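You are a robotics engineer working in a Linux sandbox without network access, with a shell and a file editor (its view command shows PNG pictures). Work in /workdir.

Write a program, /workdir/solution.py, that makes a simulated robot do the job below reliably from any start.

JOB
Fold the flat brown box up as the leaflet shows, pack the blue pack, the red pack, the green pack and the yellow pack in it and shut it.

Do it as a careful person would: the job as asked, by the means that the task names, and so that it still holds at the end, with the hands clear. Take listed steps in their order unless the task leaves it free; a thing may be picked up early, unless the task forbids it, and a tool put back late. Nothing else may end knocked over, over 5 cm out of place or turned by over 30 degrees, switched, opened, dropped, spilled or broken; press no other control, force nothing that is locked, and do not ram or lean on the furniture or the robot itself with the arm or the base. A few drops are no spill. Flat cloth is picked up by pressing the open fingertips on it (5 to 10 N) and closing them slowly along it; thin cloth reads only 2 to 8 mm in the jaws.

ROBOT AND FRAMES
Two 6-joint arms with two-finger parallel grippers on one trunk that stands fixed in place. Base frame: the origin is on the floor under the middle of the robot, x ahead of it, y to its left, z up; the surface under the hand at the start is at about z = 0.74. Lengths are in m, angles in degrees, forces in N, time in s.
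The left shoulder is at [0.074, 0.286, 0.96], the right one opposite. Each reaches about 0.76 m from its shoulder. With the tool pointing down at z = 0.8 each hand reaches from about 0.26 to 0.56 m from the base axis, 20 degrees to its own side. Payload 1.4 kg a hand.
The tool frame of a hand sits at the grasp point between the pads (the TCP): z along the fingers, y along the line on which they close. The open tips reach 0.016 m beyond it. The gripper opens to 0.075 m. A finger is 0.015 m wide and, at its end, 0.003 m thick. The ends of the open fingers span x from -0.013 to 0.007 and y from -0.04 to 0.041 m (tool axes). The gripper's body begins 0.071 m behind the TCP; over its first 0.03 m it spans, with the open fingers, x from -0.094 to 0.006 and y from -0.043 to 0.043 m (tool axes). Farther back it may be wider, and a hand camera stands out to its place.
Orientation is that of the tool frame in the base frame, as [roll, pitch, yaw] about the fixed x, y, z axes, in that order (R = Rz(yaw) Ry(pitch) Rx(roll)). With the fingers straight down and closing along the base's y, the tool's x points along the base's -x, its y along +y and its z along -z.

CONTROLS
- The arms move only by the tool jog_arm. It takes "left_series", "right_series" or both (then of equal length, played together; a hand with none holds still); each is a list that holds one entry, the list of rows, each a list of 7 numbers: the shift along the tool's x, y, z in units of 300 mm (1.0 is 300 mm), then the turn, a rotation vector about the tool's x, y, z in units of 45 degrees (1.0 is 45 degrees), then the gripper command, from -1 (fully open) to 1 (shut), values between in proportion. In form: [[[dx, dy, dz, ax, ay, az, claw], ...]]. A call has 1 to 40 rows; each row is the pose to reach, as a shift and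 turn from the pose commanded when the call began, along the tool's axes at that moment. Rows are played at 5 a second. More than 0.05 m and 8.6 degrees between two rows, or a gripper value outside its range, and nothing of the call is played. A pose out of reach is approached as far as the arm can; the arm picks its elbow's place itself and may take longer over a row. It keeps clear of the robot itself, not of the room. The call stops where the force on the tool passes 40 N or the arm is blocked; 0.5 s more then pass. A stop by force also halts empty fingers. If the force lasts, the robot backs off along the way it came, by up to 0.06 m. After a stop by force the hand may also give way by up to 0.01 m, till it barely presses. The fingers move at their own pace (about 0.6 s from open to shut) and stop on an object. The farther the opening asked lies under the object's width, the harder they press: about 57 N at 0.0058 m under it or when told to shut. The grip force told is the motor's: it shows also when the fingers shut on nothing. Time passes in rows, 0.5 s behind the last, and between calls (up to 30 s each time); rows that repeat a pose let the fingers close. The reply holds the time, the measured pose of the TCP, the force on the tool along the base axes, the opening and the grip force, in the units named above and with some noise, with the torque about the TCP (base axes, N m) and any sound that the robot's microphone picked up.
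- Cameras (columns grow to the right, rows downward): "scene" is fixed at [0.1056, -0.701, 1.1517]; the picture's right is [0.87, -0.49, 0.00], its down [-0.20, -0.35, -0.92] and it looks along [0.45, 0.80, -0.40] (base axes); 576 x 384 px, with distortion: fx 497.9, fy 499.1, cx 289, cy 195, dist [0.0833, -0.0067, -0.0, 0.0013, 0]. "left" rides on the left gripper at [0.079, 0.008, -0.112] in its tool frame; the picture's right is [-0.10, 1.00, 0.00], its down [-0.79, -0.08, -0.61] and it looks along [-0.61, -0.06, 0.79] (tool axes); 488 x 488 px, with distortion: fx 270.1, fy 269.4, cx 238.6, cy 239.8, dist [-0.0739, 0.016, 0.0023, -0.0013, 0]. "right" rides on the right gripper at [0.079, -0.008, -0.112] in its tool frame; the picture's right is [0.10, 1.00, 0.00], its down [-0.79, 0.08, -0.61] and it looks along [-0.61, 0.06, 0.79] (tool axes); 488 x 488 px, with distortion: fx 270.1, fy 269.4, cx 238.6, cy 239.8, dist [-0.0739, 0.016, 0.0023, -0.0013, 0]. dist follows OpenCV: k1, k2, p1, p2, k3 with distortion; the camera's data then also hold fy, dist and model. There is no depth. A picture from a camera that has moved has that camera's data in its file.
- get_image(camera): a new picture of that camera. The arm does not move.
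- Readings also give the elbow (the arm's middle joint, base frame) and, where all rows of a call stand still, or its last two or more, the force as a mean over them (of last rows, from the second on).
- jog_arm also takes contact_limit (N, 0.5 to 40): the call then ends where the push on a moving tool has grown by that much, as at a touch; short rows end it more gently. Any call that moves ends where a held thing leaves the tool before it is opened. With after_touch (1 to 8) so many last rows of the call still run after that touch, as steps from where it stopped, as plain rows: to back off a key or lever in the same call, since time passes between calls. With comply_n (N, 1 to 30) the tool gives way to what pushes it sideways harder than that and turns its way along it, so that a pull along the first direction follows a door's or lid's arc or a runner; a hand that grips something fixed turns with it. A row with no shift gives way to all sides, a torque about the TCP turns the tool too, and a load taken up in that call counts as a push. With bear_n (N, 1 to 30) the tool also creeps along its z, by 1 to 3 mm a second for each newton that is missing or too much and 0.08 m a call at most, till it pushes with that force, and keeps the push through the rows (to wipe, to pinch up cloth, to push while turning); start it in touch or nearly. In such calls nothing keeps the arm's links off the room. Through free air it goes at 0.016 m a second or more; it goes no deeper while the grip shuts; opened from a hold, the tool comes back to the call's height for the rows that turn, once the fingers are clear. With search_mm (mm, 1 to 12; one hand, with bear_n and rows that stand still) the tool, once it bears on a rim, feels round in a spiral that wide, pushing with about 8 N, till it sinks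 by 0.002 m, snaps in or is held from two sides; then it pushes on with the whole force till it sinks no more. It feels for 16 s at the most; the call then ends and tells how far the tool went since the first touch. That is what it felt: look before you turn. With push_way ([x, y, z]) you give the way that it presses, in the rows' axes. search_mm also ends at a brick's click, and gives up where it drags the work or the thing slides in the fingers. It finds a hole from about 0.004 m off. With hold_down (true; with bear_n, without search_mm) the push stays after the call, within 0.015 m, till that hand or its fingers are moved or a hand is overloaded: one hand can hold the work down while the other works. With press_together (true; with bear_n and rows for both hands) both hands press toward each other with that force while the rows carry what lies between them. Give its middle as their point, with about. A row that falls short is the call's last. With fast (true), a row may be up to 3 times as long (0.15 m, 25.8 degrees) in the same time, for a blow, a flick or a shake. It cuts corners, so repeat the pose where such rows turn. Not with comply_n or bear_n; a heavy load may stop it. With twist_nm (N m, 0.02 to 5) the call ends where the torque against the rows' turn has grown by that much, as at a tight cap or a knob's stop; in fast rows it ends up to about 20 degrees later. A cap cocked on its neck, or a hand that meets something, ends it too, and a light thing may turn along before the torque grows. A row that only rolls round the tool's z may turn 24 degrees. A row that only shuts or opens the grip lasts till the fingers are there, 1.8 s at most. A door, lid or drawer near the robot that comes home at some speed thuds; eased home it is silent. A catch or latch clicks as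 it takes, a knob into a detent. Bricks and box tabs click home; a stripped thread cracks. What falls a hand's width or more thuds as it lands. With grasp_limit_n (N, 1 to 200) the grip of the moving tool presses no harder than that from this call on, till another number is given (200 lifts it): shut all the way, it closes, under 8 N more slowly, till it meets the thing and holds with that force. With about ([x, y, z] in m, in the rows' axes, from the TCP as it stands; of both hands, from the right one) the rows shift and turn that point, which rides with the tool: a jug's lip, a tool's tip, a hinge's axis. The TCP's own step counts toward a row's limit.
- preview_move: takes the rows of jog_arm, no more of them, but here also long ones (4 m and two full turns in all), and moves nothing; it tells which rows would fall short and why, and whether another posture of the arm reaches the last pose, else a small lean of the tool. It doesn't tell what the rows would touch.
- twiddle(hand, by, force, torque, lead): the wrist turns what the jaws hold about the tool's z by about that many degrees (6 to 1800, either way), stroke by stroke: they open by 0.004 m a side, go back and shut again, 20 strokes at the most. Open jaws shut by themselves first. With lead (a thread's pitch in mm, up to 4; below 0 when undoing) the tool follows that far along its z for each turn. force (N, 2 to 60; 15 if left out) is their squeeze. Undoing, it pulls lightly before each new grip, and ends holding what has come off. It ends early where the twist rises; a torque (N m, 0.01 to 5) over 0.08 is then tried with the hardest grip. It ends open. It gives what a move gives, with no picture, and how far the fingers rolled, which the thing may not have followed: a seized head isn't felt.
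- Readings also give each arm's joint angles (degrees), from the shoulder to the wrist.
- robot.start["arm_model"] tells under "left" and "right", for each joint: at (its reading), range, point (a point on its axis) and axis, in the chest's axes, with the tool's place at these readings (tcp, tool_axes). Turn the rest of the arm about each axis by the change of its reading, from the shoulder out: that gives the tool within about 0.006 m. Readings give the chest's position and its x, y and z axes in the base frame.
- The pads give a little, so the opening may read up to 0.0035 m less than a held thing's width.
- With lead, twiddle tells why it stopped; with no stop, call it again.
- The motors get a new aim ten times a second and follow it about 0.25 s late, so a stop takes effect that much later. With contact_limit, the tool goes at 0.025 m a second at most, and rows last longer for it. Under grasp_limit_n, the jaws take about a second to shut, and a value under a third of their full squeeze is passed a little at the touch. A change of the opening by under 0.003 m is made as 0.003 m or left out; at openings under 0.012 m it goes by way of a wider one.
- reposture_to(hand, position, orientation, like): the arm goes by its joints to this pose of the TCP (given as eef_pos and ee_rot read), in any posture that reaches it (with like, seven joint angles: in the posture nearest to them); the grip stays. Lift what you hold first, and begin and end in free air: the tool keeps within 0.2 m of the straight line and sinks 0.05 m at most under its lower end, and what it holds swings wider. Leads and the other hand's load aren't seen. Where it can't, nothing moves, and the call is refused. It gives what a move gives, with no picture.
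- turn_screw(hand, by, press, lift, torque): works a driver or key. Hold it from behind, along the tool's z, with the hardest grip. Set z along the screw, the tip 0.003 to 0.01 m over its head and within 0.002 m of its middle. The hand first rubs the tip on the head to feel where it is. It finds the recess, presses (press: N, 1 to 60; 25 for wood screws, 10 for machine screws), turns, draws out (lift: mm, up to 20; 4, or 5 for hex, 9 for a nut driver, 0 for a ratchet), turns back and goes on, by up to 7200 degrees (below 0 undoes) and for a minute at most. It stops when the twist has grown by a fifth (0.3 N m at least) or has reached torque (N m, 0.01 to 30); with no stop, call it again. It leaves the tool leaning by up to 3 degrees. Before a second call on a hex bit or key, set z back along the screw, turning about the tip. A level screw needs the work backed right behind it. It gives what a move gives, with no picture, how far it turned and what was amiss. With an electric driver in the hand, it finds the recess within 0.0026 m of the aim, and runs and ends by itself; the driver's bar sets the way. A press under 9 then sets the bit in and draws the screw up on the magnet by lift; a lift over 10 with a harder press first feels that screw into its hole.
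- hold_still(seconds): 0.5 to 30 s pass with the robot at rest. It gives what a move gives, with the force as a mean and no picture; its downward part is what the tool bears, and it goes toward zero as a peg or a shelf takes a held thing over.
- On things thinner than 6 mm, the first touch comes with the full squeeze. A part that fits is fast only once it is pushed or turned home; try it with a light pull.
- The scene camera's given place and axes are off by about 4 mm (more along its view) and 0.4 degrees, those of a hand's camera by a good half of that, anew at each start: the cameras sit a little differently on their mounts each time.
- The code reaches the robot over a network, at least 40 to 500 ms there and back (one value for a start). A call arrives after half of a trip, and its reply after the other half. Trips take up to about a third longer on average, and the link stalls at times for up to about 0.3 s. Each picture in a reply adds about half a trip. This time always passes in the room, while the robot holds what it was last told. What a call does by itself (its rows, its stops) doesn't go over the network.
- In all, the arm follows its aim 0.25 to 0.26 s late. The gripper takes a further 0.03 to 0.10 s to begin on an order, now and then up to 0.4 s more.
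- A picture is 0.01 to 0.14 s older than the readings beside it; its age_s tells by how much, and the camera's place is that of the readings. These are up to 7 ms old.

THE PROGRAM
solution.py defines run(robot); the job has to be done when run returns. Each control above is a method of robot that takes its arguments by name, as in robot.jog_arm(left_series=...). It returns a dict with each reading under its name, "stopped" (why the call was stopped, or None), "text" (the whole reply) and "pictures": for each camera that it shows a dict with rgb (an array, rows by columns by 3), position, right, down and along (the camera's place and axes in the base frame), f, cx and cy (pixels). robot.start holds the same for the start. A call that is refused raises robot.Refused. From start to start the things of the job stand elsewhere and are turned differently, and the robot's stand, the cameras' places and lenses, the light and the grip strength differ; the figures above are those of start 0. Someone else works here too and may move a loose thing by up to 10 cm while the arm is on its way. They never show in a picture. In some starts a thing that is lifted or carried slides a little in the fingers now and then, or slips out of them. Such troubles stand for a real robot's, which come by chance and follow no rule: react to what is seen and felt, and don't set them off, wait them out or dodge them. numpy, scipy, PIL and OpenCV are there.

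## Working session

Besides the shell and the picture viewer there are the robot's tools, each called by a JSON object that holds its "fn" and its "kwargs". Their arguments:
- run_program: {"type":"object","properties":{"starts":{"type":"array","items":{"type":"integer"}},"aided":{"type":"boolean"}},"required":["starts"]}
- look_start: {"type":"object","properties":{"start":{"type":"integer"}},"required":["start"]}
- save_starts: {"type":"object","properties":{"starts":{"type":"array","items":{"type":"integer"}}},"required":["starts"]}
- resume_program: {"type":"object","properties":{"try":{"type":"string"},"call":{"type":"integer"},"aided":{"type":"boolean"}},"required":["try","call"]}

Start 0 reads:
t: 0.0
left_eef_pos: [0.2669, 0.0503, 0.9524]
left_ee_rot: [-179.3, 0.1, 179.5]
left_contact_force: [1.2, -0.5, 0.4]
left_torque: [0.01, -0.01, 0.0]
left_opening: 0.0749
left_finger_force: 0.2
left_joint angles: [44.7, 17.7, 0.0, 90.3, 71.4, 89.5, 44.2]
left_elbow: [0.1309, 0.23, 1.212]
right_eef_pos: [0.296, -0.1529, 0.99]
right_ee_rot: [179.3, -0.1, -179.8]
right_contact_force: [-0.5, -1.3, -0.5]
right_torque: [0.0, 0.01, 0.0]
right_opening: 0.0749
right_finger_force: 0.0
right_joint angles: [27.4, 9.5, 0.0, 92.1, 78.2, 89.3, 27.2]
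right_elbow: [0.116, -0.2712, 1.22]
chest position: [-0.0, 0.0001, 0.9599]
chest axes: [[1.0, 0.0, 0.0], [0.0, 1.0, 0.0], [0.0, 0.0, 1.0]]
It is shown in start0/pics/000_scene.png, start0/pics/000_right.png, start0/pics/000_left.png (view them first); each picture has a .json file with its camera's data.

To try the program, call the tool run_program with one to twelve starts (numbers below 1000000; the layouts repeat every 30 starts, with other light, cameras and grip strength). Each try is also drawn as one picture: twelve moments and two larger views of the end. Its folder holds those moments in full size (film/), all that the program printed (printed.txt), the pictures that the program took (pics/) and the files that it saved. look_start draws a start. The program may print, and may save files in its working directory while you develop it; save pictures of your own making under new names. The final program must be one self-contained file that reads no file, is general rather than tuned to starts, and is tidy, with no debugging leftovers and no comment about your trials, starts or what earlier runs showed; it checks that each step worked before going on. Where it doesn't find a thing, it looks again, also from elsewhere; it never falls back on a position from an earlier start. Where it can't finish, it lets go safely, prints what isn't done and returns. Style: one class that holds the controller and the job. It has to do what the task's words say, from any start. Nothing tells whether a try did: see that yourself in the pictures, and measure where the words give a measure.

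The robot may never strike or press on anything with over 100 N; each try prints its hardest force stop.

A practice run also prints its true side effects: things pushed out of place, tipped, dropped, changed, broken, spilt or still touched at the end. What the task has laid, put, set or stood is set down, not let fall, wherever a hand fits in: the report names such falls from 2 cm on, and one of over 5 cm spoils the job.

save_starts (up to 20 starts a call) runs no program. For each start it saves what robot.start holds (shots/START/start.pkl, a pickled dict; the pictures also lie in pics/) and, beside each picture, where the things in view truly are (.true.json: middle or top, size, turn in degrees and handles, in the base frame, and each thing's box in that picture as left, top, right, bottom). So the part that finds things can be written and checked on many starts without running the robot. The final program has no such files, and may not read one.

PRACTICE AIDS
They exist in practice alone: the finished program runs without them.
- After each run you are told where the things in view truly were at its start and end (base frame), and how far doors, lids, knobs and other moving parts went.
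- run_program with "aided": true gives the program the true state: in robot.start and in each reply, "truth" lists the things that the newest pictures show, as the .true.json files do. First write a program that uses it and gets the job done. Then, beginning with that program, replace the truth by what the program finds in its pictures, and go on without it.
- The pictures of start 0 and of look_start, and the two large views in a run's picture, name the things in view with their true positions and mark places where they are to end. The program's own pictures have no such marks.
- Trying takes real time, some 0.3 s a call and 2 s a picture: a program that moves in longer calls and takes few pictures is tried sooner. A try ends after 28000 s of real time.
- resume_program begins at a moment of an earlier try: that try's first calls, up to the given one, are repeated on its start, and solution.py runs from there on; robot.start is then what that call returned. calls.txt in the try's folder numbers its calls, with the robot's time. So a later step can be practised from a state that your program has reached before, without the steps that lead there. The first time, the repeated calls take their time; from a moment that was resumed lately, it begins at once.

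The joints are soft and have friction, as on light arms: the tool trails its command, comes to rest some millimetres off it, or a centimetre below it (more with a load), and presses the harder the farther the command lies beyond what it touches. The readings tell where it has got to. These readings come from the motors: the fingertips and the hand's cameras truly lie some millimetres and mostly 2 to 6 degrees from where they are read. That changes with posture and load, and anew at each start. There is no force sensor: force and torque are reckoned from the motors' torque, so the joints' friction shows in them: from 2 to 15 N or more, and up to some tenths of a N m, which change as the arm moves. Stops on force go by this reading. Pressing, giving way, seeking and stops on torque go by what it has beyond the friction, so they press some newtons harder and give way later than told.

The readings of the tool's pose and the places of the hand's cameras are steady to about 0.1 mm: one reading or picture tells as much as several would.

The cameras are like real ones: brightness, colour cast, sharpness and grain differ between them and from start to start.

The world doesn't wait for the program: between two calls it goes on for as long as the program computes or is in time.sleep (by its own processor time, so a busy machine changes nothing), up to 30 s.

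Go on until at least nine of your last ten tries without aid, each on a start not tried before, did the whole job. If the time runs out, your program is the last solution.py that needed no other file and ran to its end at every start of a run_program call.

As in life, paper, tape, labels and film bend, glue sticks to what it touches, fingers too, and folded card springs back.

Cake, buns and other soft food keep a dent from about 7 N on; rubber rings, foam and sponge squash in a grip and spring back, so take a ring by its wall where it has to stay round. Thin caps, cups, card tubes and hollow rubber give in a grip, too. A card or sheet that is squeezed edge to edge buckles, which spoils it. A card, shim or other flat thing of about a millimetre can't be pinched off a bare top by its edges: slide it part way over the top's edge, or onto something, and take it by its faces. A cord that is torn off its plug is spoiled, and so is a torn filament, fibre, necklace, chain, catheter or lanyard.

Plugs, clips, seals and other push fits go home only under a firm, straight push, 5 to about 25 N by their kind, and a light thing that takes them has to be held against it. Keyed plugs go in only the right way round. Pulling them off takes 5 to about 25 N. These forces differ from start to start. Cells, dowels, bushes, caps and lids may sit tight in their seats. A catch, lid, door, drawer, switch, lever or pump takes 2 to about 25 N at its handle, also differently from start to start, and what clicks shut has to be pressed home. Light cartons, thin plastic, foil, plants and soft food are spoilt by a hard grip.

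```bash
cd /workdir; ls -laR . | head -50; cat start0/pics/*.json; nproc; free -g; python3 -V; pip list 2>/dev/null
```

```text
.:
total 16
drwxr-xr-x  4 agent agent 4096 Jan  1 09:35 .
drwxr-xr-x 22 root  root  4096 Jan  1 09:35 ..
drwxr-xr-x  2 agent agent 4096 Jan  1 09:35 pics
drwxr-xr-x  3 agent agent 4096 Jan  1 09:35 start0

./pics:
total 8
drwxr-xr-x 2 agent agent 4096 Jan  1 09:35 .
drwxr-xr-x 4 agent agent 4096 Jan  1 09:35 ..

./start0:
total 12
drwxr-xr-x 3 agent agent 4096 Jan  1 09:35 .
drwxr-xr-x 4 agent agent 4096 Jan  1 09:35 ..
drwxr-xr-x 2 agent agent 4096 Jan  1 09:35 pics

./start0/pics:
total 1020
drwxr-xr-x 2 agent agent   4096 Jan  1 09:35 .
drwxr-xr-x 3 agent agent   4096 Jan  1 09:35 ..
-rw-r--r-- 1 agent agent    276 Jan  1  1970 000_left.json
-rw-r--r-- 1 agent agent 328268 Jan  1  1970 000_left.png
-rw-r--r-- 1 agent agent    277 Jan  1  1970 000_right.json
-rw-r--r-- 1 agent agent 334279 Jan  1  1970 000_right.png
-rw-r--r-- 1 agent agent    272 Jan  1  1970 000_scene.json
-rw-r--r-- 1 agent agent 354892 Jan  1  1970 000_scene.png
{"position": [0.1881, 0.061, 1.0649], "right": [0.106, 0.9943, -0.0139], "down": [0.7859, -0.0752, 0.6138], "along": [0.6092, -0.0761, -0.7893], "f": 270.1, "cx": 238.6, "cy": 239.8, "fy": 269.4, "dist": [-0.0739, 0.016, 0.0023, -0.0013, 0], "model": "radial", "age_s": 0.024}{"position": [0.2166, -0.1616, 1.1031], "right": [-0.1018, 0.9948, 0.0114], "down": [0.7884, 0.0736, 0.6108], "along": [0.6068, 0.0711, -0.7917], "f": 270.1, "cx": 238.6, "cy": 239.8, "fy": 269.4, "dist": [-0.0739, 0.016, 0.0023, -0.0013, 0], "model": "radial", "age_s": 0.021}{"position": [0.1056, -0.701, 1.1517], "right": [0.8734, -0.487, 0.0], "down": [-0.195, -0.3498, -0.9163], "along": [0.4462, 0.8003, -0.4005], "f": 497.9, "cx": 289.0, "cy":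 195.0, "fy": 499.1, "dist": [0.0833, -0.0067, -0.0, 0.0013, 0], "model": "radial", "age_s": 0.052}2
               total        used        free      shared  buff/cache   available
Mem:               3           0           3           0           0           3
Swap:              0           0           0
Python 3.13.15
```

View /workdir/start0/pics/000_scene.png

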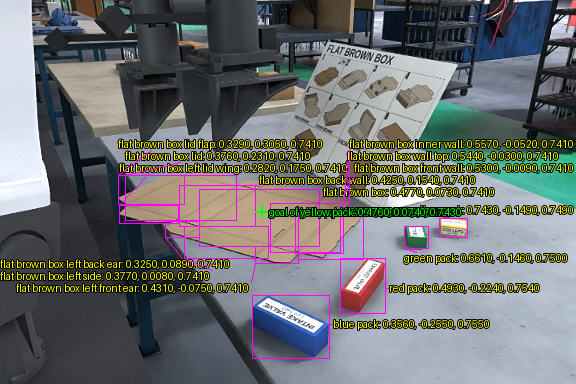

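View /workdir/start0/pics/000_right.png

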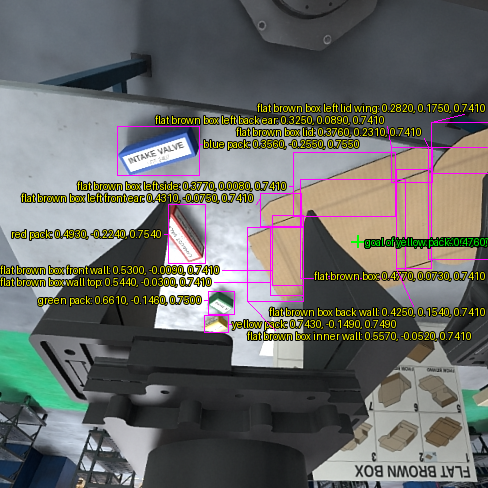

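View /workdir/start0/pics/000_left.png

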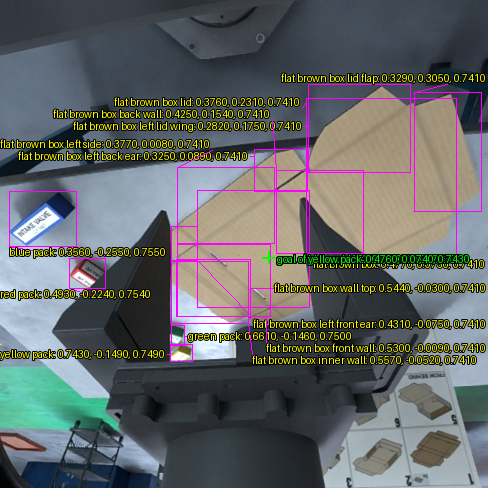

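{"fn": "save_starts", "kwargs": {"starts": [0,1,2,3,4,5,6,7,8,9,10,11,12,13,14,15,16,17,18,19]}}

```text
shots/0: start.pkl, pics/000_scene.true.json, pics/000_right.true.json, pics/000_left.true.json
shots/1: start.pkl, pics/000_scene.true.json, pics/000_right.true.json, pics/000_left.true.json
shots/2: start.pkl, pics/000_scene.true.json, pics/000_right.true.json, pics/000_left.true.json
shots/3: start.pkl, pics/000_scene.true.json, pics/000_right.true.json, pics/000_left.true.json
shots/4: start.pkl, pics/000_scene.true.json, pics/000_right.true.json, pics/000_left.true.json
shots/5: start.pkl, pics/000_scene.true.json, pics/000_right.true.json, pics/000_left.true.json
shots/6: start.pkl, pics/000_scene.true.json, pics/000_right.true.json, pics/000_left.true.json
shots/7: start.pkl, pics/000_scene.true.json, pics/000_right.true.json, pics/000_left.true.json
shots/8: start.pkl, pics/000_scene.true.json, pics/000_right.true.json, pics/000_left.true.json
shots/9: start.pkl, pics/000_scene.true.json, pics/000_right.true.json, pics/000_left.true.json
shots/10: start.pkl, pics/000_scene.true.json, pics/000_right.true.json, pics/000_left.true.json
shots/11: start.pkl, pics/000_scene.true.json, pics/000_right.true.json, pics/000_left.true.json
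shots/12: start.pkl, pics/000_scene.true.json, pics/000_right.true.json, pics/000_left.true.json
shots/13: start.pkl, pics/000_scene.true.json, pics/000_right.true.json, pics/000_left.true.json
shots/14: start.pkl, pics/000_scene.true.json, pics/000_right.true.json, pics/000_left.true.json
shots/15: start.pkl, pics/000_scene.true.json, pics/000_right.true.json, pics/000_left.true.json
shots/16: start.pkl, pics/000_scene.true.json, pics/000_right.true.json, pics/000_left.true.json
shots/17: start.pkl, pics/000_scene.true.json, pics/000_right.true.json, pics/000_left.true.json
shots/18: start.pkl, pics/000_scene.true.json, pics/000_right.true.json, pics/000_left.true.json
shots/19: start.pkl, pics/000_scene.true.json, pics/000_right.true.json, pics/000_left.true.json
```

```bash
cd /workdir; python3 -c "
import numpy, scipy, PIL, cv2; print(numpy.__version__, scipy.__version__, PIL.__version__, cv2.__version__)"; ls; python3 -c "import matplotlib" ; python3 -c "import mujoco"
```

```text
2.3.5 1.16.1 12.3.0 4.12.0
pics
shots
start0Traceback (most recent call last):
  File "<string>", line 1, in <module>
    import matplotlib
ModuleNotFoundError: No module named 'matplotlib'
```

{"fn": "save_starts", "kwargs": {"starts": [20,21,22,23,24,25,26,27,28,29]}}

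```text
shots/20: start.pkl, pics/000_scene.true.json, pics/000_right.true.json, pics/000_left.true.json
shots/21: start.pkl, pics/000_scene.true.json, pics/000_right.true.json, pics/000_left.true.json
shots/22: start.pkl, pics/000_scene.true.json, pics/000_right.true.json, pics/000_left.true.json
shots/23: start.pkl, pics/000_scene.true.json, pics/000_right.true.json, pics/000_left.true.json
shots/24: start.pkl, pics/000_scene.true.json, pics/000_right.true.json, pics/000_left.true.json
shots/25: start.pkl, pics/000_scene.true.json, pics/000_right.true.json, pics/000_left.true.json
shots/26: start.pkl, pics/000_scene.true.json, pics/000_right.true.json, pics/000_left.true.json
shots/27: start.pkl, pics/000_scene.true.json, pics/000_right.true.json, pics/000_left.true.json
shots/28: start.pkl, pics/000_scene.true.json, pics/000_right.true.json, pics/000_left.true.json
shots/29: start.pkl, pics/000_scene.true.json, pics/000_right.true.json, pics/000_left.true.json
```

```bash
cd /workdir; ls -R shots/0; cat shots/0/pics/000_scene.true.json; python3 -c "
import pickle
s=pickle.load(open('shots/0/start.pkl','rb'))
for k,v in s.items():
    if k=='pictures':
        for c,p in v.items(): print(c,{a:(b if a!='rgb' else b.shape) for a,b in p.items()})
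    else: print(k,':',v)
"
```

```text
shots/0:
pics
start.pkl

shots/0/pics:
000_left.json
000_left.png
000_left.true.json
000_right.json
000_right.png
000_right.true.json
000_scene.json
000_scene.png
000_scene.true.json
{"time_s": 0.0, "things": [{"name": "flat brown box", "centre": [0.477, 0.073, 0.741], "size": [0.193, 0.148, 0.003], "yaw": 33.0, "tilt": 0, "foot_top_z": [0.74, 0.743], "box": [199, 189, 319, 246]}, {"name": "blue pack", "centre": [0.356, -0.255, 0.755], "size": [0.096, 0.031, 0.031], "yaw": 114.0, "tilt": 0, "foot_top_z": [0.74, 0.771], "box": [252, 295, 329, 358]}, {"name": "flat brown box inside", "top": [0.476, 0.074, 0.743], "size": [0.166, 0.111], "yaw": 33.0}, {"name": "red pack", "centre": [0.493, -0.224, 0.754], "size": [0.096, 0.028, 0.028], "yaw": -149.0, "tilt": 0, "foot_top_z": [0.74, 0.768], "box": [340, 258, 385, 313]}, {"name": "green pack", "centre": [0.661, -0.146, 0.75], "size": [0.042, 0.032, 0.02], "yaw": 54.0, "tilt": 0, "foot_top_z": [0.74, 0.76], "box": [404, 226, 428, 248]}, {"name": "yellow pack", "centre": [0.743, -0.149, 0.749], "size": [0.042, 0.032, 0.018], "yaw": -45.0, "tilt": 0, "foot_top_z": [0.74, 0.758], "box": [439, 218, 467, 237]}, {"name": "flat brown box left back ear", "centre": [0.325, 0.089, 0.741], "handles": [[0.323, 0.11, 0.741]], "moves": "turns", "axis": [0.84, 0.54, 0.0], "pivot": [0.338, 0.068, 0.741], "now": 0.0, "shut_open": [90.0, 0.0], "box": [165, 221, 199, 237]}, {"name": "flat brown box left side", "centre": [0.377, 0.008, 0.741], "moves": "turns", "axis": [-0.54, 0.84, 0.0], "pivot": [0.396, 0.021, 0.741], "now": 0.0, "shut_open": [90.0, 0.0], "box": [184, 226, 268, 258]}, {"name": "flat brown box left lid wing", "centre": [0.282, 0.175, 0.741], "handles": [[0.267, 0.177, 0.741]], "moves": "turns",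 "axis": [-0.54, 0.84, 0.0], "pivot": [0.298, 0.182, 0.741], "now": 0.0, "shut_open": [90.0, 0.0], "box": [119, 205, 178, 223]}, {"name": "flat brown box back wall", "centre": [0.425, 0.154, 0.741], "moves": "turns", "axis": [0.84, 0.54, 0.0], "pivot": [0.437, 0.135, 0.741], "now": -0.0, "shut_open": [90.0, 0.0], "box": [179, 185, 255, 226]}, {"name": "flat brown box left front ear", "centre": [0.431, -0.075, 0.741], "handles": [[0.451, -0.089, 0.741]], "moves": "turns", "axis": [-0.84, -0.54, 0.0], "pivot": [0.415, -0.051, 0.741], "now": -0.0, "shut_open": [90.0, 0.0], "box": [255, 246, 298, 263]}, {"name": "flat brown box lid", "centre": [0.376, 0.231, 0.741], "moves": "turns", "axis": [0.84, 0.54, 0.0], "pivot": [0.413, 0.173, 0.741], "now": -0.0, "shut_open": [90.0, 0.0], "box": [125, 175, 236, 220]}, {"name": "flat brown box lid flap", "centre": [0.329, 0.305, 0.741], "handles": [[0.323, 0.314, 0.741]], "moves": "turns", "axis": [0.84, 0.54, 0.0], "pivot": [0.339, 0.289, 0.741], "now": 0.0, "shut_open": [90.0, 0.0], "box": [118, 175, 184, 204]}, {"name": "flat brown box front wall", "centre": [0.53, -0.009, 0.741], "moves": "turns", "axis": [-0.84, -0.54, 0.0], "pivot": [0.517, 0.01, 0.741], "now": -0.0, "shut_open": [90.0, 0.0], "box": [270, 203, 340, 252]}, {"name": "flat brown box wall top", "centre": [0.544, -0.03, 0.741], "moves": "turns", "axis": [-0.84, -0.54, 0.0], "pivot": [0.542, -0.027, 0.741], "now": -0.0, "shut_open": [90.0, 0.0], "box": [295, 209, 343, 253]}, {"name": "flat brown box inner wall", "centre": [0.557, -0.052, 0.741], "handles": [[0.565, -0.064, 0.741]], "moves": "turns", "axis": [-0.84, -0.54, 0.0], "pivot": [0.545, -0.033, 0.741], "now": 0.0, "shut_open": [90.0, 0.0], "box": [298, 209, 363, 259]}]}stopped : None
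text : t: 0.0
left_eef_pos: [0.2669, 0.0503, 0.9524]
left_ee_rot: [-179.3, 0.1, 179.5]
left_contact_force: [1.2, -0.5, 0.4]
left_torque: [0.01, -0.01, 0.0]
left_opening: 0.0749
left_finger_force: 0.2
left_joint angles: [44.7, 17.7, 0.0, 90.3, 71.4, 89.5, 44.2]
left_elbow: [0.1309, 0.23, 1.212]
right_eef_pos: [0.296, -0.1529, 0.99]
right_ee_rot: [179.3, -0.1, -179.8]
right_contact_force: [-0.5, -1.3, -0.5]
right_torque: [0.0, 0.01, 0.0]
right_opening: 0.0749
right_finger_force: 0.0
right_joint angles: [27.4, 9.5, 0.0, 92.1, 78.2, 89.3, 27.2]
right_elbow: [0.116, -0.2712, 1.22]
chest position: [-0.0, 0.0001, 0.9599]
chest axes: [[1.0, 0.0, 0.0], [0.0, 1.0, 0.0], [0.0, 0.0, 1.0]]
t : 0.0
left_eef_pos : [0.2669, 0.0503, 0.9524]
left_ee_rot : [-179.3, 0.1, 179.5]
left_contact_force : [1.2, -0.5, 0.4]
left_torque : [0.01, -0.01, 0.0]
left_opening : 0.0749
left_finger_force : 0.2
left_joint angles : [44.7, 17.7, 0.0, 90.3, 71.4, 89.5, 44.2]
left_elbow : [0.1309, 0.23, 1.212]
right_eef_pos : [0.296, -0.1529, 0.99]
right_ee_rot : [179.3, -0.1, -179.8]
right_contact_force : [-0.5, -1.3, -0.5]
right_torque : [0.0, 0.01, 0.0]
right_opening : 0.0749
right_finger_force : 0.0
right_joint angles : [27.4, 9.5, 0.0, 92.1, 78.2, 89.3, 27.2]
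right_elbow : [0.116, -0.2712, 1.22]
chest position : [-0.0, 0.0001, 0.9599]
chest axes : [[1.0, 0.0, 0.0], [0.0, 1.0, 0.0], [0.0, 0.0, 1.0]]
scene {'position': array([ 0.1056, -0.701 ,  1.1517]), 'right': array([ 0.8734, -0.487 ,  0.    ]), 'down': array([-0.195 , -0.3498, -0.9163]), 'along': array([ 0.4462,  0.8003, -0.4005]), 'f': 497.9, 'cx': 289.0, 'cy': 195.0, 'fy': 499.1, 'dist': array([ 0.0833, -0.0067, -0.    ,  0.0013,  0.    ]), 'model': 'radial', 'age_s': 0.052, 'rgb': (384, 576, 3)}
right {'position': array([ 0.2166, -0.1616,  1.1031]), 'right': array([-0.1018,  0.9948,  0.0114]), 'down': array([0.7884, 0.0736, 0.6108]), 'along': array([ 0.6068,  0.0711, -0.7917]), 'f': 270.1, 'cx': 238.6, 'cy': 239.8, 'fy': 269.4, 'dist': array([-0.0739,  0.016 ,  0.0023, -0.0013,  0.    ]), 'model': 'radial', 'age_s': 0.021, 'rgb': (488, 488, 3)}
left {'position': array([0.1881, 0.061 , 1.0649]), 'right': array([ 0.106 ,  0.9943, -0.0139]), 'down': array([ 0.7859, -0.0752,  0.6138]), 'along': array([ 0.6092, -0.0761, -0.7893]), 'f': 270.1, 'cx': 238.6, 'cy': 239.8, 'fy': 269.4, 'dist': array([-0.0739,  0.016 ,  0.0023, -0.0013,  0.    ]), 'model': 'radial', 'age_s': 0.024, 'rgb': (488, 488, 3)}
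arm_model : {'left': {'at': [44.67, 17.69, 0.0, 90.29, 71.45, 89.53, 44.16], 'range': [[-148.0, 173.0], [-88.0, 118.0], [0.0, 0.0], [2.0, 175.0], [-88.0, 88.0], [2.0, 178.0], [-118.0, 118.0]], 'point': [[0.06, 0.3, -0.0409], [0.0742, 0.2859, 0.0], [0.0742, 0.2859, 0.0], [0.1313, 0.2295, 0.2515], [0.3102, 0.0527, 0.233], [0.3388, 0.0244, 0.1594], [0.3108, 0.0517, 0.1237]], 'axis': [[0.0, 0.0, -1.0], [0.703, 0.7112, 0.0], [0.0, 0.0, 0.0], [0.703, 0.7112, 0.0], [0.703, 0.7112, 0.0], [0.7112, -0.7029, 0.0101], [-0.0013, 0.0129, 0.9999]], 'slides': [False, False, False, False, False, False, False], 'tcp': [0.2669, 0.0504, -0.0074], 'tool_axes': [[-1.0, 0.0089, -0.0015], [0.0089, 0.9999, -0.0129], [0.0013, -0.0129, -0.9999]]}, 'right': {'at': [27.38, 9.47, 0.0, 92.09, 78.23, 89.3, 27.15], 'range': [[-148.0, 173.0], [-88.0, 118.0], [0.0, 0.0], [2.0, 175.0], [-88.0, 88.0], [2.0, 178.0], [-118.0, 118.0]], 'point': [[0.06, -0.3, -0.0409], [0.0777, -0.2908, 0.0], [0.0777, -0.2908, 0.0], [0.1163, -0.2708, 0.2604], [0.3401, -0.1549, 0.2701], [0.3754, -0.1366, 0.1963], [0.3403, -0.1543, 0.1608]], 'axis': [[0.0, 0.0, 1.0], [-0.4599, 0.888, 0.0], [0.0, 0.0, 0.0], [-0.4599, 0.888, 0.0], [-0.4599, 0.888, 0.0], [-0.888, -0.4599, -0.0038], [-0.0023, 0.0125, -0.9999]], 'slides': [False, False, False, False, False, False, False], 'tcp': [0.296, -0.1529, 0.0299], 'tool_axes': [[-1.0, -0.004, 0.0022], [-0.004, 0.9999, 0.0125], [-0.0023, 0.0125, -0.9999]]}}
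```

```bash
cd /workdir; mkdir -p v; python3 -c "
import cv2, numpy as np
im=cv2.imread('shots/0/pics/000_scene.png'); cv2.imwrite('v/a.png',cv2.resize(im,None,fx=2.5,fy=2.5,interpolation=cv2.INTER_CUBIC))
im=cv2.imread('shots/0/pics/000_left.png'); cv2.imwrite('v/b.png',cv2.resize(im,None,fx=2,fy=2,interpolation=cv2.INTER_CUBIC))
for k in range(2):
  rows=[]
  for r in range(4):
    rows.append(np.hstack([cv2.imread('shots/%d/pics/000_scene.png'%((k*16+r*4+c)%30)) for c in range(4)]))
  cv2.imwrite('v/m%d.png'%k,cv2.resize(np.vstack(rows),None,fx=0.85,fy=0.85,interpolation=cv2.INTER_AREA))
"
```

```text
(no output)
```

View /workdir/v/a.png

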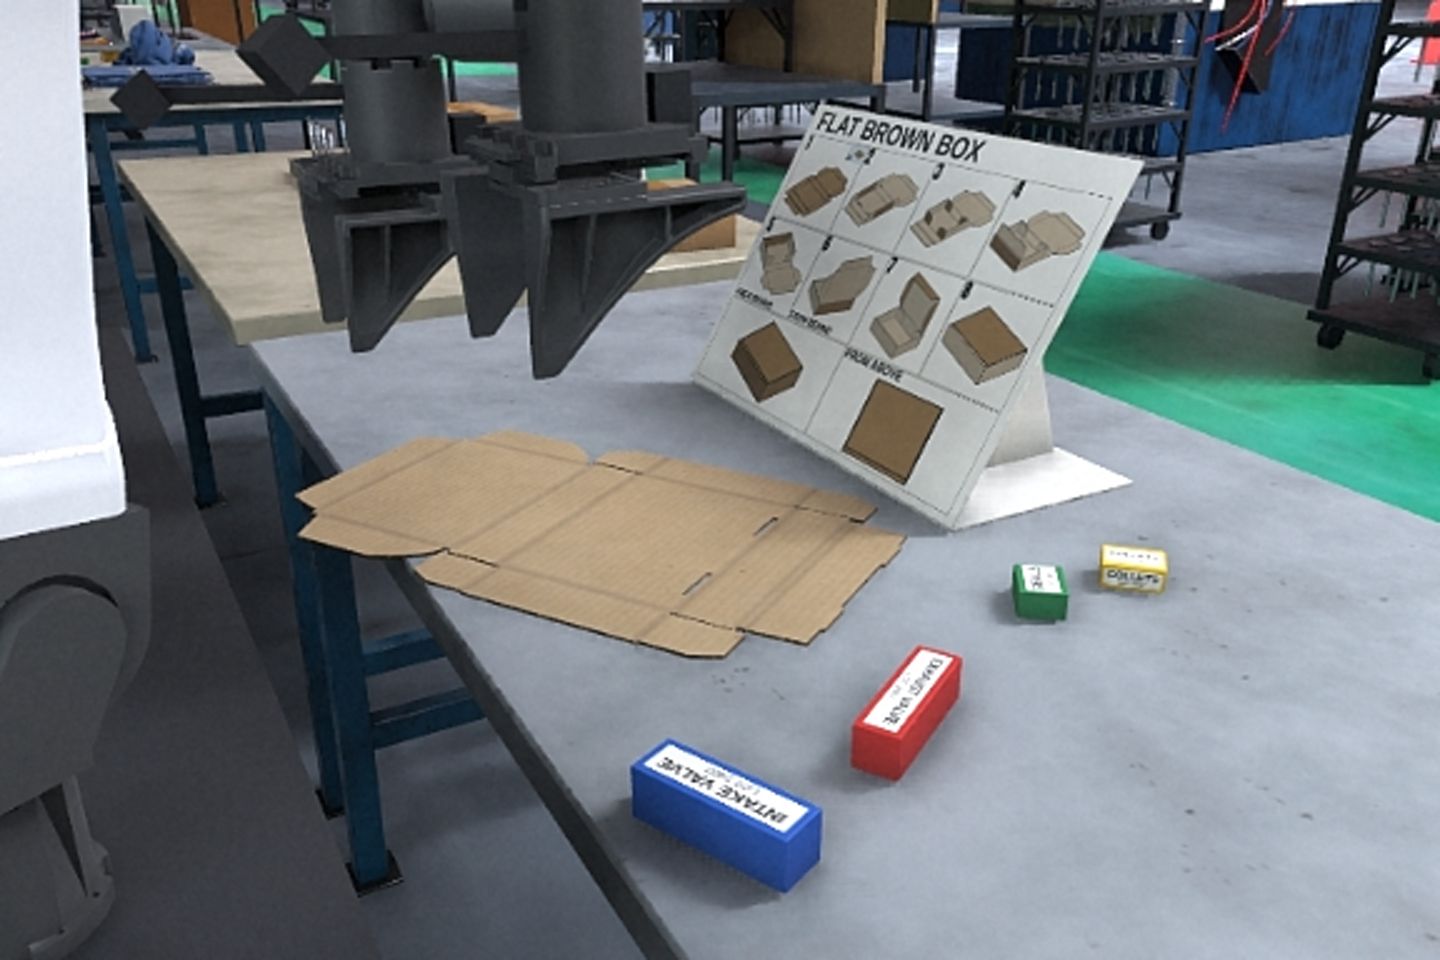

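View /workdir/v/b.png

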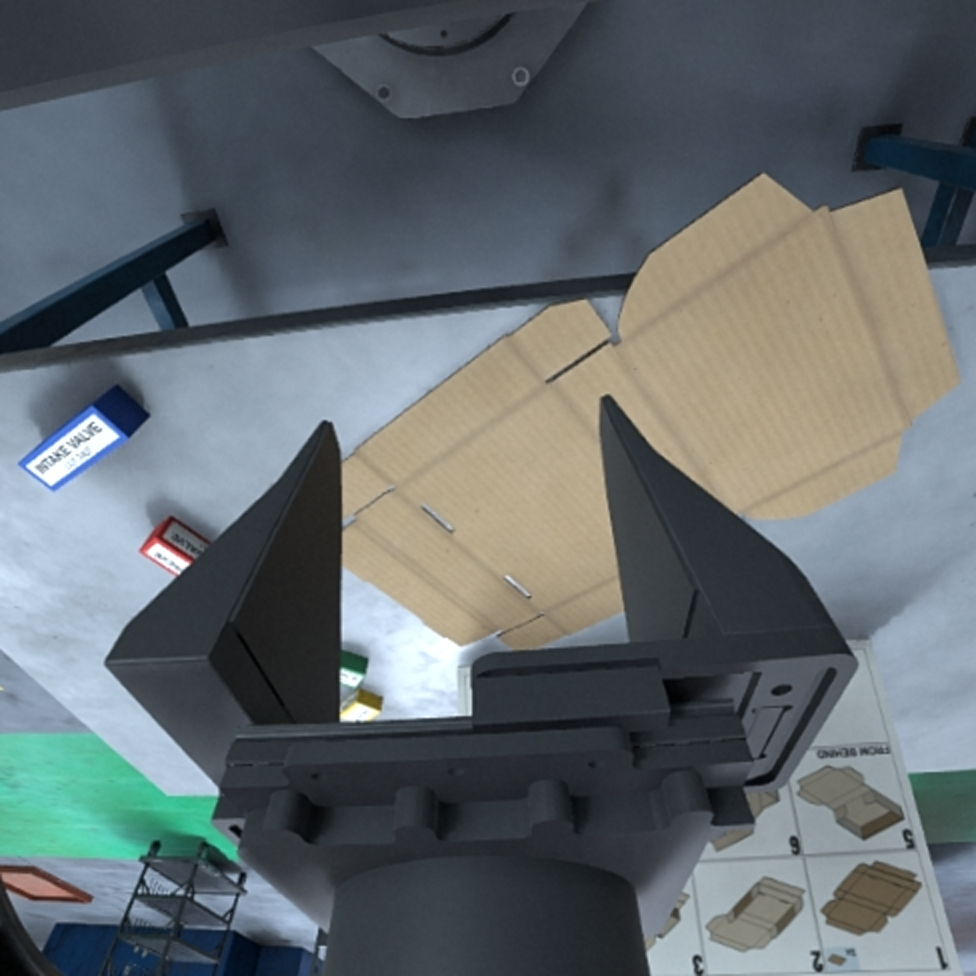

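View /workdir/v/m0.png

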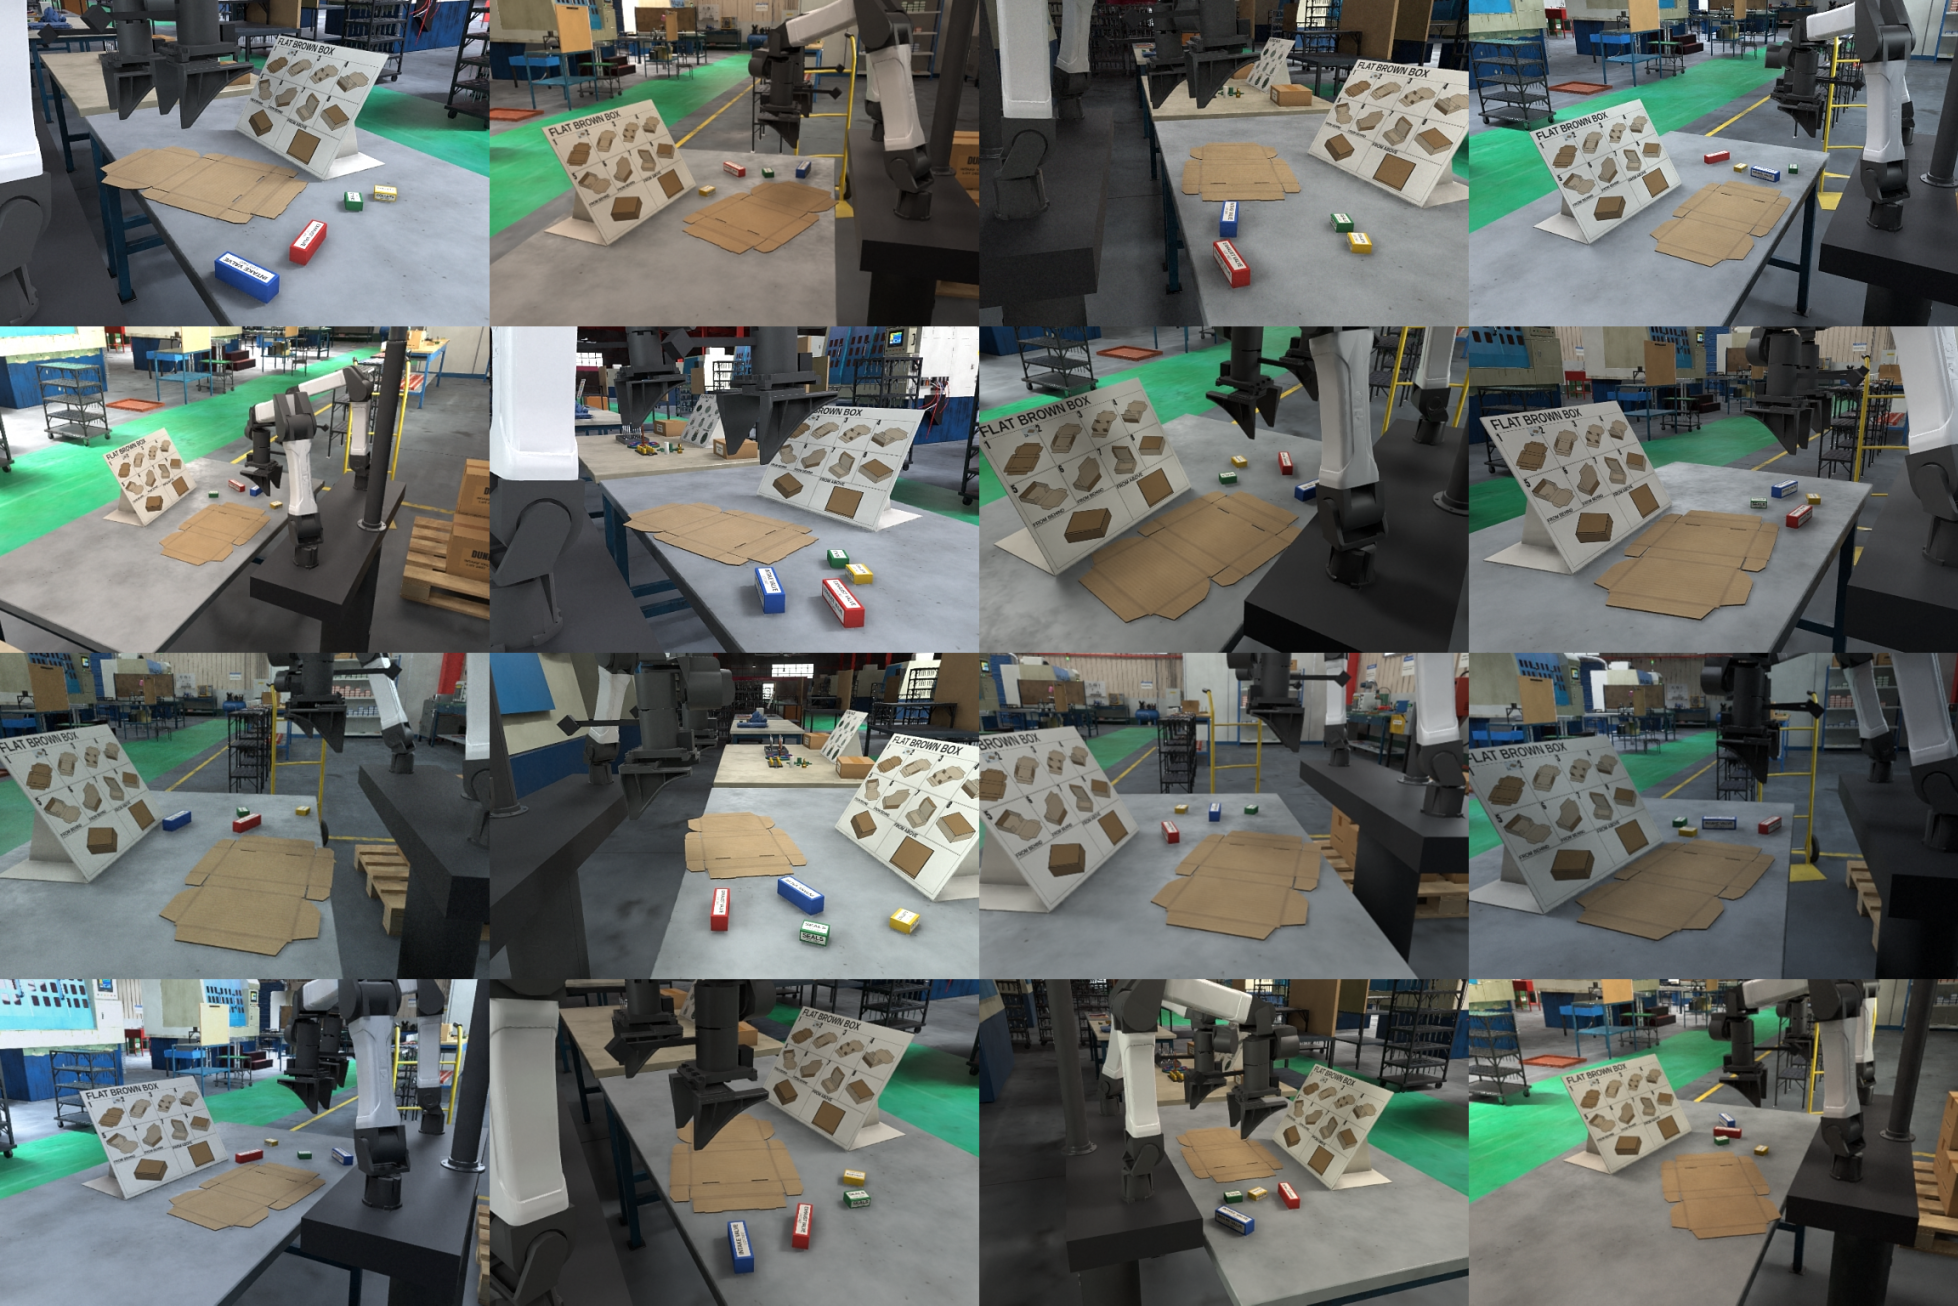

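```bash
cd /workdir; cat > tr.py <<'E'
import json, numpy as np, pickle
def truth(s):
    d={}
    for c in ['scene','left','right']:
        for t in json.load(open(f'shots/{s}/pics/000_{c}.true.json'))['things']:
            d.setdefault(t['name'],t)
    return d
def start(s): return pickle.load(open(f'shots/{s}/start.pkl','rb'))
E
python3 -c "
from tr import *
names=set()
for s in range(30):
    d=truth(s); names|=set(d)
    b=d['flat brown box']; st=start(s)
    print(s,b['centre'],b['size'],b['yaw'],d.get('flat brown box inside',{}).get('size'),'|',st['pictures']['scene']['position'], st['chest position'])
    print('     ',[(c[0],d[c+' pack']['centre'][:2],d[c+' pack']['yaw']) for c in ['blue','red','green','yellow'] if c+' pack' in d])
    print('     ',[d[c+' pack']['size'] for c in ['blue','red','green','yellow'] if c+' pack' in d])
print(names)
"
```

```text
0 [0.477, 0.073, 0.741] [0.193, 0.148, 0.003] 33.0 [0.166, 0.111] | [ 0.1056 -0.701   1.1517] [-0.0, 0.0001, 0.9599]
      [('b', [0.356, -0.255], 114.0), ('r', [0.493, -0.224], -149.0), ('g', [0.661, -0.146], 54.0), ('y', [0.743, -0.149], -45.0)]
      [[0.096, 0.031, 0.031], [0.096, 0.028, 0.028], [0.042, 0.032, 0.02], [0.042, 0.032, 0.018]]
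1 [0.413, 0.143, 0.741] [0.193, 0.148, 0.003] 153.0 [0.166, 0.111] | [0.237  1.17   1.2354] [-0.0001, -0.0002, 0.9598]
      [('b', [0.305, -0.24], -100.0), ('r', [0.537, -0.199], 136.0), ('g', [0.42, -0.195], -67.0), ('y', [0.577, 0.003], -115.0)]
      [[0.096, 0.031, 0.031], [0.096, 0.028, 0.028], [0.042, 0.032, 0.02], [0.042, 0.032, 0.018]]
2 [0.476, 0.093, 0.741] [0.193, 0.148, 0.003] -10.0 [0.166, 0.111] | [ 0.2206 -0.9184  1.1182] [0.0, -0.0001, 0.96]
      [('b', [0.39, -0.184], -106.0), ('r', [0.357, -0.336], -83.0), ('g', [0.598, -0.235], -100.0), ('y', [0.592, -0.311], -106.0)]
      [[0.096, 0.031, 0.031], [0.096, 0.028, 0.028], [0.042, 0.032, 0.02], [0.042, 0.032, 0.018]]
3 [0.463, 0.147, 0.741] [0.193, 0.148, 0.003] -2.0 [0.166, 0.111] | [0.0436 1.1838 1.3021] [-0.0001, 0.0, 0.96]
      [('b', [0.45, -0.101], 168.0), ('r', [0.664, -0.182], 59.0), ('g', [0.379, -0.196], -75.0), ('y', [0.549, -0.13], -102.0)]
      [[0.096, 0.031, 0.031], [0.096, 0.028, 0.028], [0.042, 0.032, 0.02], [0.042, 0.032, 0.018]]
4 [0.49, 0.014, 0.741] [0.193, 0.148, 0.003] 0.0 [0.166, 0.111] | [-0.2757  1.2657  1.5056] [-0.0001, 0.0001, 0.96]
      [('b', [0.513, -0.313], 86.0), ('r', [0.619, -0.307], 153.0), ('g', [0.665, -0.182], 29.0), ('y', [0.378, -0.211], -117.0)]
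      [[0.096, 0.031, 0.031], [0.096, 0.028, 0.028], [0.042, 0.032, 0.02], [0.042, 0.032, 0.018]]
5 [0.481, 0.143, 0.741] [0.193, 0.148, 0.003] 23.0 [0.166, 0.111] | [ 0.0754 -0.7034  1.0759] [0.0001, 0.0001, 0.9599]
      [('b', [0.4, -0.157], -110.0), ('r', [0.479, -0.236], -108.0), ('g', [0.584, -0.097], 63.0), ('y', [0.575, -0.164], -110.0)]
      [[0.096, 0.031, 0.031], [0.096, 0.028, 0.028], [0.042, 0.032, 0.02], [0.042, 0.032, 0.018]]
6 [0.376, 0.165, 0.741] [0.193, 0.148, 0.003] -12.0 [0.166, 0.111] | [-0.054   0.8238  1.2738] [0.0, -0.0001, 0.96]
      [('b', [0.266, -0.101], 66.0), ('r', [0.392, -0.208], -58.0), ('g', [0.487, -0.051], 49.0), ('y', [0.514, -0.158], -35.0)]
      [[0.096, 0.031, 0.031], [0.096, 0.028, 0.028], [0.042, 0.032, 0.02], [0.042, 0.032, 0.018]]
7 [0.496, 0.138, 0.741] [0.193, 0.148, 0.003] 12.0 [0.166, 0.111] | [0.0976 0.8854 1.0937] [-0.0, -0.0001, 0.9599]
      [('b', [0.457, -0.263], -102.0), ('r', [0.354, -0.058], -95.0), ('g', [0.48, -0.12], -158.0), ('y', [0.365, -0.224], 115.0)]
      [[0.096, 0.031, 0.031], [0.096, 0.028, 0.028], [0.042, 0.032, 0.02], [0.042, 0.032, 0.018]]
8 [0.431, 0.177, 0.741] [0.193, 0.148, 0.003] -7.0 [0.166, 0.111] | [0.3661 0.9545 1.0953] [-0.0, 0.0, 0.96]
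      [('b', [0.692, -0.058], 73.0), ('r', [0.499, -0.067], 61.0), ('g', [0.526, -0.176], -70.0), ('y', [0.348, -0.219], 70.0)]
      [[0.096, 0.031, 0.031], [0.096, 0.028, 0.028], [0.042, 0.032, 0.02], [0.042, 0.032, 0.018]]
9 [0.475, 0.093, 0.741] [0.193, 0.148, 0.003] 9.0 [0.166, 0.111] | [ 0.4796 -0.8398  1.1182] [0.0, 0.0, 0.9599]
      [('b', [0.586, -0.176], 123.0), ('r', [0.44, -0.226], -90.0), ('g', [0.595, -0.289], -20.0), ('y', [0.75, -0.247], 48.0)]
      [[0.096, 0.031, 0.031], [0.096, 0.028, 0.028], [0.042, 0.032, 0.02], [0.042, 0.032, 0.018]]
10 [0.412, 0.234, 0.741] [0.193, 0.148, 0.003] -18.0 [0.166, 0.111] | [0.5096 1.0215 1.0678] [-0.0001, -0.0002, 0.9599]
      [('b', [0.489, -0.089], 86.0), ('r', [0.605, 0.088], 106.0), ('g', [0.376, -0.132], 65.0), ('y', [0.592, -0.147], -103.0)]
      [[0.096, 0.031, 0.031], [0.096, 0.028, 0.028], [0.042, 0.032, 0.02], [0.042, 0.032, 0.018]]
11 [0.495, 0.164, 0.741] [0.193, 0.148, 0.003] -13.0 [0.166, 0.111] | [0.2907 1.0128 1.0804] [-0.0, 0.0001, 0.96]
      [('b', [0.504, -0.141], -175.0), ('r', [0.362, -0.148], -110.0), ('g', [0.621, -0.147], 86.0), ('y', [0.575, -0.061], -12.0)]
      [[0.096, 0.031, 0.031], [0.096, 0.028, 0.028], [0.042, 0.032, 0.02], [0.042, 0.032, 0.018]]
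12 [0.434, 0.06, 0.741] [0.193, 0.148, 0.003] -6.0 [0.166, 0.111] | [-0.097   1.068   1.1832] [-0.0, 0.0002, 0.96]
      [('b', [0.308, -0.255], 132.0), ('r', [0.574, -0.11], 68.0), ('g', [0.426, -0.224], 37.0), ('y', [0.595, -0.311], 161.0)]
      [[0.096, 0.031, 0.031], [0.096, 0.028, 0.028], [0.042, 0.032, 0.02], [0.042, 0.032, 0.018]]
13 [0.476, 0.086, 0.741] [0.193, 0.148, 0.003] -19.0 [0.166, 0.111] | [ 0.1188 -0.697   1.2448] [-0.0, -0.0001, 0.9601]
      [('b', [0.367, -0.182], 73.0), ('r', [0.495, -0.178], -128.0), ('g', [0.641, -0.147], -13.0), ('y', [0.688, -0.081], 136.0)]
      [[0.096, 0.031, 0.031], [0.096, 0.028, 0.028], [0.042, 0.032, 0.02], [0.042, 0.032, 0.018]]
14 [0.405, 0.094, 0.741] [0.193, 0.148, 0.003] -2.0 [0.166, 0.111] | [-0.0347 -1.1203  1.2774] [0.0001, 0.0002, 0.9599]
      [('b', [0.277, -0.298], -61.0), ('r', [0.456, -0.223], 81.0), ('g', [0.317, -0.181], 179.0), ('y', [0.385, -0.183], 22.0)]
      [[0.096, 0.031, 0.031], [0.096, 0.028, 0.028], [0.042, 0.032, 0.02], [0.042, 0.032, 0.018]]
15 [0.418, 0.19, 0.741] [0.193, 0.148, 0.003] 30.0 [0.166, 0.111] | [0.0279 1.2175 1.2806] [0.0001, 0.0, 0.96]
      [('b', [0.526, -0.249], 129.0), ('r', [0.485, -0.134], 3.0), ('g', [0.481, -0.062], 47.0), ('y', [0.334, -0.028], 82.0)]
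      [[0.096, 0.031, 0.031], [0.096, 0.028, 0.028], [0.042, 0.032, 0.02], [0.042, 0.032, 0.018]]
16 [0.441, 0.141, 0.741] [0.193, 0.148, 0.003] 46.0 [0.166, 0.111] | [0.2052 1.2481 1.1527] [0.0, -0.0001, 0.96]
      [('b', [0.528, -0.105], -129.0), ('r', [0.363, -0.172], -55.0), ('g', [0.485, -0.229], 30.0), ('y', [0.636, -0.246], -26.0)]
      [[0.096, 0.031, 0.031], [0.096, 0.028, 0.028], [0.042, 0.032, 0.02], [0.042, 0.032, 0.018]]
17 [0.441, 0.08, 0.741] [0.193, 0.148, 0.003] 10.0 [0.166, 0.111] | [ 0.0332 -0.7137  1.1437] [-0.0001, 0.0, 0.9601]
      [('b', [0.666, -0.133], 75.0), ('r', [0.438, -0.145], -161.0), ('g', [0.532, -0.23], -23.0), ('y', [0.305, -0.158], 62.0)]
      [[0.096, 0.031, 0.031], [0.096, 0.028, 0.028], [0.042, 0.032, 0.02], [0.042, 0.032, 0.018]]
18 [0.534, 0.173, 0.741] [0.193, 0.148, 0.003] 43.0 [0.166, 0.111] | [ 0.1686 -0.7881  1.0817] [-0.0001, -0.0, 0.9602]
      [('b', [0.476, -0.214], -79.0), ('r', [0.636, -0.15], -145.0), ('g', [0.419, -0.021], -106.0), ('y', [0.534, -0.322], 162.0)]
      [[0.096, 0.031, 0.031], [0.096, 0.028, 0.028], [0.042, 0.032, 0.02], [0.042, 0.032, 0.018]]
19 [0.394, 0.084, 0.741] [0.193, 0.148, 0.003] 19.0 [0.166, 0.111] | [0.0836 1.1523 1.2257] [-0.0, -0.0, 0.9602]
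      [('b', [0.364, -0.342], 23.0), ('r', [0.341, -0.231], 98.0), ('g', [0.547, -0.213], -35.0), ('y', [0.505, -0.089], 0.0)]
      [[0.096, 0.031, 0.031], [0.096, 0.028, 0.028], [0.042, 0.032, 0.02], [0.042, 0.032, 0.018]]
20 [0.465, 0.172, 0.741] [0.193, 0.148, 0.003] -16.0 [0.166, 0.111] | [0.3243 0.9001 1.2866] [0.0001, 0.0, 0.9599]
      [('b', [0.659, -0.071], -72.0), ('r', [0.442, -0.049], -20.0), ('g', [0.506, -0.128], -161.0), ('y', [0.456, -0.197], -112.0)]
      [[0.096, 0.031, 0.031], [0.096, 0.028, 0.028], [0.042, 0.032, 0.02], [0.042, 0.032, 0.018]]
21 [0.527, 0.224, 0.741] [0.193, 0.148, 0.003] 21.0 [0.166, 0.111] | [0.0547 0.9853 1.0885] [-0.0, -0.0, 0.9602]
      [('b', [0.302, -0.048], 72.0), ('r', [0.38, -0.142], 9.0), ('g', [0.496, -0.012], -155.0), ('y', [0.356, 0.045], 78.0)]
      [[0.096, 0.031, 0.031], [0.096, 0.028, 0.028], [0.042, 0.032, 0.02], [0.042, 0.032, 0.018]]
22 [0.453, 0.222, 0.741] [0.193, 0.148, 0.003] -10.0 [0.166, 0.111] | [ 0.2127 -0.643   1.0484] [0.0001, -0.0001, 0.9601]
      [('b', [0.416, -0.017], -114.0), ('r', [0.445, -0.123], -6.0), ('g', [0.553, -0.019], -137.0), ('y', [0.619, -0.138], 158.0)]
      [[0.096, 0.031, 0.031], [0.096, 0.028, 0.028], [0.042, 0.032, 0.02], [0.042, 0.032, 0.018]]
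23 [0.496, 0.146, 0.741] [0.193, 0.148, 0.003] -172.0 [0.166, 0.111] | [0.1612 0.7753 1.127 ] [-0.0002, -0.0001, 0.9601]
      [('b', [0.513, -0.234], -163.0), ('r', [0.436, -0.333], 69.0), ('g', [0.678, -0.323], -90.0), ('y', [0.621, -0.192], 38.0)]
      [[0.096, 0.031, 0.031], [0.096, 0.028, 0.028], [0.042, 0.032, 0.02], [0.042, 0.032, 0.018]]
24 [0.481, -0.014, 0.741] [0.193, 0.148, 0.003] 3.0 [0.166, 0.111] | [ 0.3062 -0.9471  1.058 ] [0.0001, 0.0001, 0.96]
      [('b', [0.455, -0.294], 171.0), ('r', [0.333, -0.282], 31.0), ('g', [0.485, -0.233], -2.0), ('y', [0.574, -0.367], 16.0)]
      [[0.096, 0.031, 0.031], [0.096, 0.028, 0.028], [0.042, 0.032, 0.02], [0.042, 0.032, 0.018]]
25 [0.472, 0.164, 0.741] [0.193, 0.148, 0.003] -21.0 [0.166, 0.111] | [0.24   1.2883 1.3291] [0.0003, 0.0001, 0.9597]
      [('b', [0.363, -0.058], -115.0), ('r', [0.357, -0.221], -84.0), ('g', [0.446, -0.237], -105.0), ('y', [0.589, -0.141], 142.0)]
      [[0.096, 0.031, 0.031], [0.096, 0.028, 0.028], [0.042, 0.032, 0.02], [0.042, 0.032, 0.018]]
26 [0.54, 0.18, 0.741] [0.193, 0.148, 0.003] 30.0 [0.166, 0.111] | [-0.0526  1.2009  1.2702] [0.0001, 0.0, 0.96]
      [('b', [0.749, -0.097], 84.0), ('r', [0.411, -0.072], -83.0), ('g', [0.597, -0.142], 157.0), ('y', [0.66, -0.031], -105.0)]
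      [[0.096, 0.031, 0.031], [0.096, 0.028, 0.028], [0.042, 0.032, 0.02], [0.042, 0.032, 0.018]]
27 [0.514, 0.248, 0.741] [0.193, 0.148, 0.003] -11.0 [0.166, 0.111] | [0.0729 1.2729 1.3866] [0.0001, 0.0, 0.9601]
      [('b', [0.428, 0.04], -4.0), ('r', [0.493, -0.21], 166.0), ('g', [0.577, -0.01], 101.0), ('y', [0.672, -0.054], -38.0)]
      [[0.096, 0.031, 0.031], [0.096, 0.028, 0.028], [0.042, 0.032, 0.02], [0.042, 0.032, 0.018]]
28 [0.43, 0.207, 0.741] [0.193, 0.148, 0.003] 3.0 [0.166, 0.111] | [0.0847 0.8924 1.1781] [-0.0001, -0.0002, 0.9599]
      [('b', [0.318, -0.187], 106.0), ('r', [0.44, -0.183], -152.0), ('g', [0.305, -0.039], -111.0), ('y', [0.603, -0.056], -155.0)]
      [[0.096, 0.031, 0.031], [0.096, 0.028, 0.028], [0.042, 0.032, 0.02], [0.042, 0.032, 0.018]]
29 [0.453, 0.057, 0.741] [0.193, 0.148, 0.003] -30.0 [0.166, 0.111] | [0.1202 0.7948 1.1736] [0.0, -0.0001, 0.96]
      [('b', [0.548, -0.32], -20.0), ('r', [0.487, -0.215], 27.0), ('g', [0.616, -0.084], -121.0), ('y', [0.612, -0.223], 80.0)]
      [[0.096, 0.031, 0.031], [0.096, 0.028, 0.028], [0.042, 0.032, 0.02], [0.042, 0.032, 0.018]]
{'flat brown box', 'flat brown box inner wall', 'flat brown box wall top', 'flat brown box lid flap', 'flat brown box left side', 'red pack', 'flat brown box right front ear', 'flat brown box left lid wing', 'flat brown box lid', 'flat brown box right side', 'flat brown box inside', 'flat brown box back wall', 'flat brown box left back ear', 'flat brown box right lid wing', 'flat brown box left front ear', 'flat brown box right back ear', 'blue pack', 'yellow pack', 'green pack', 'flat brown box front wall'}
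```

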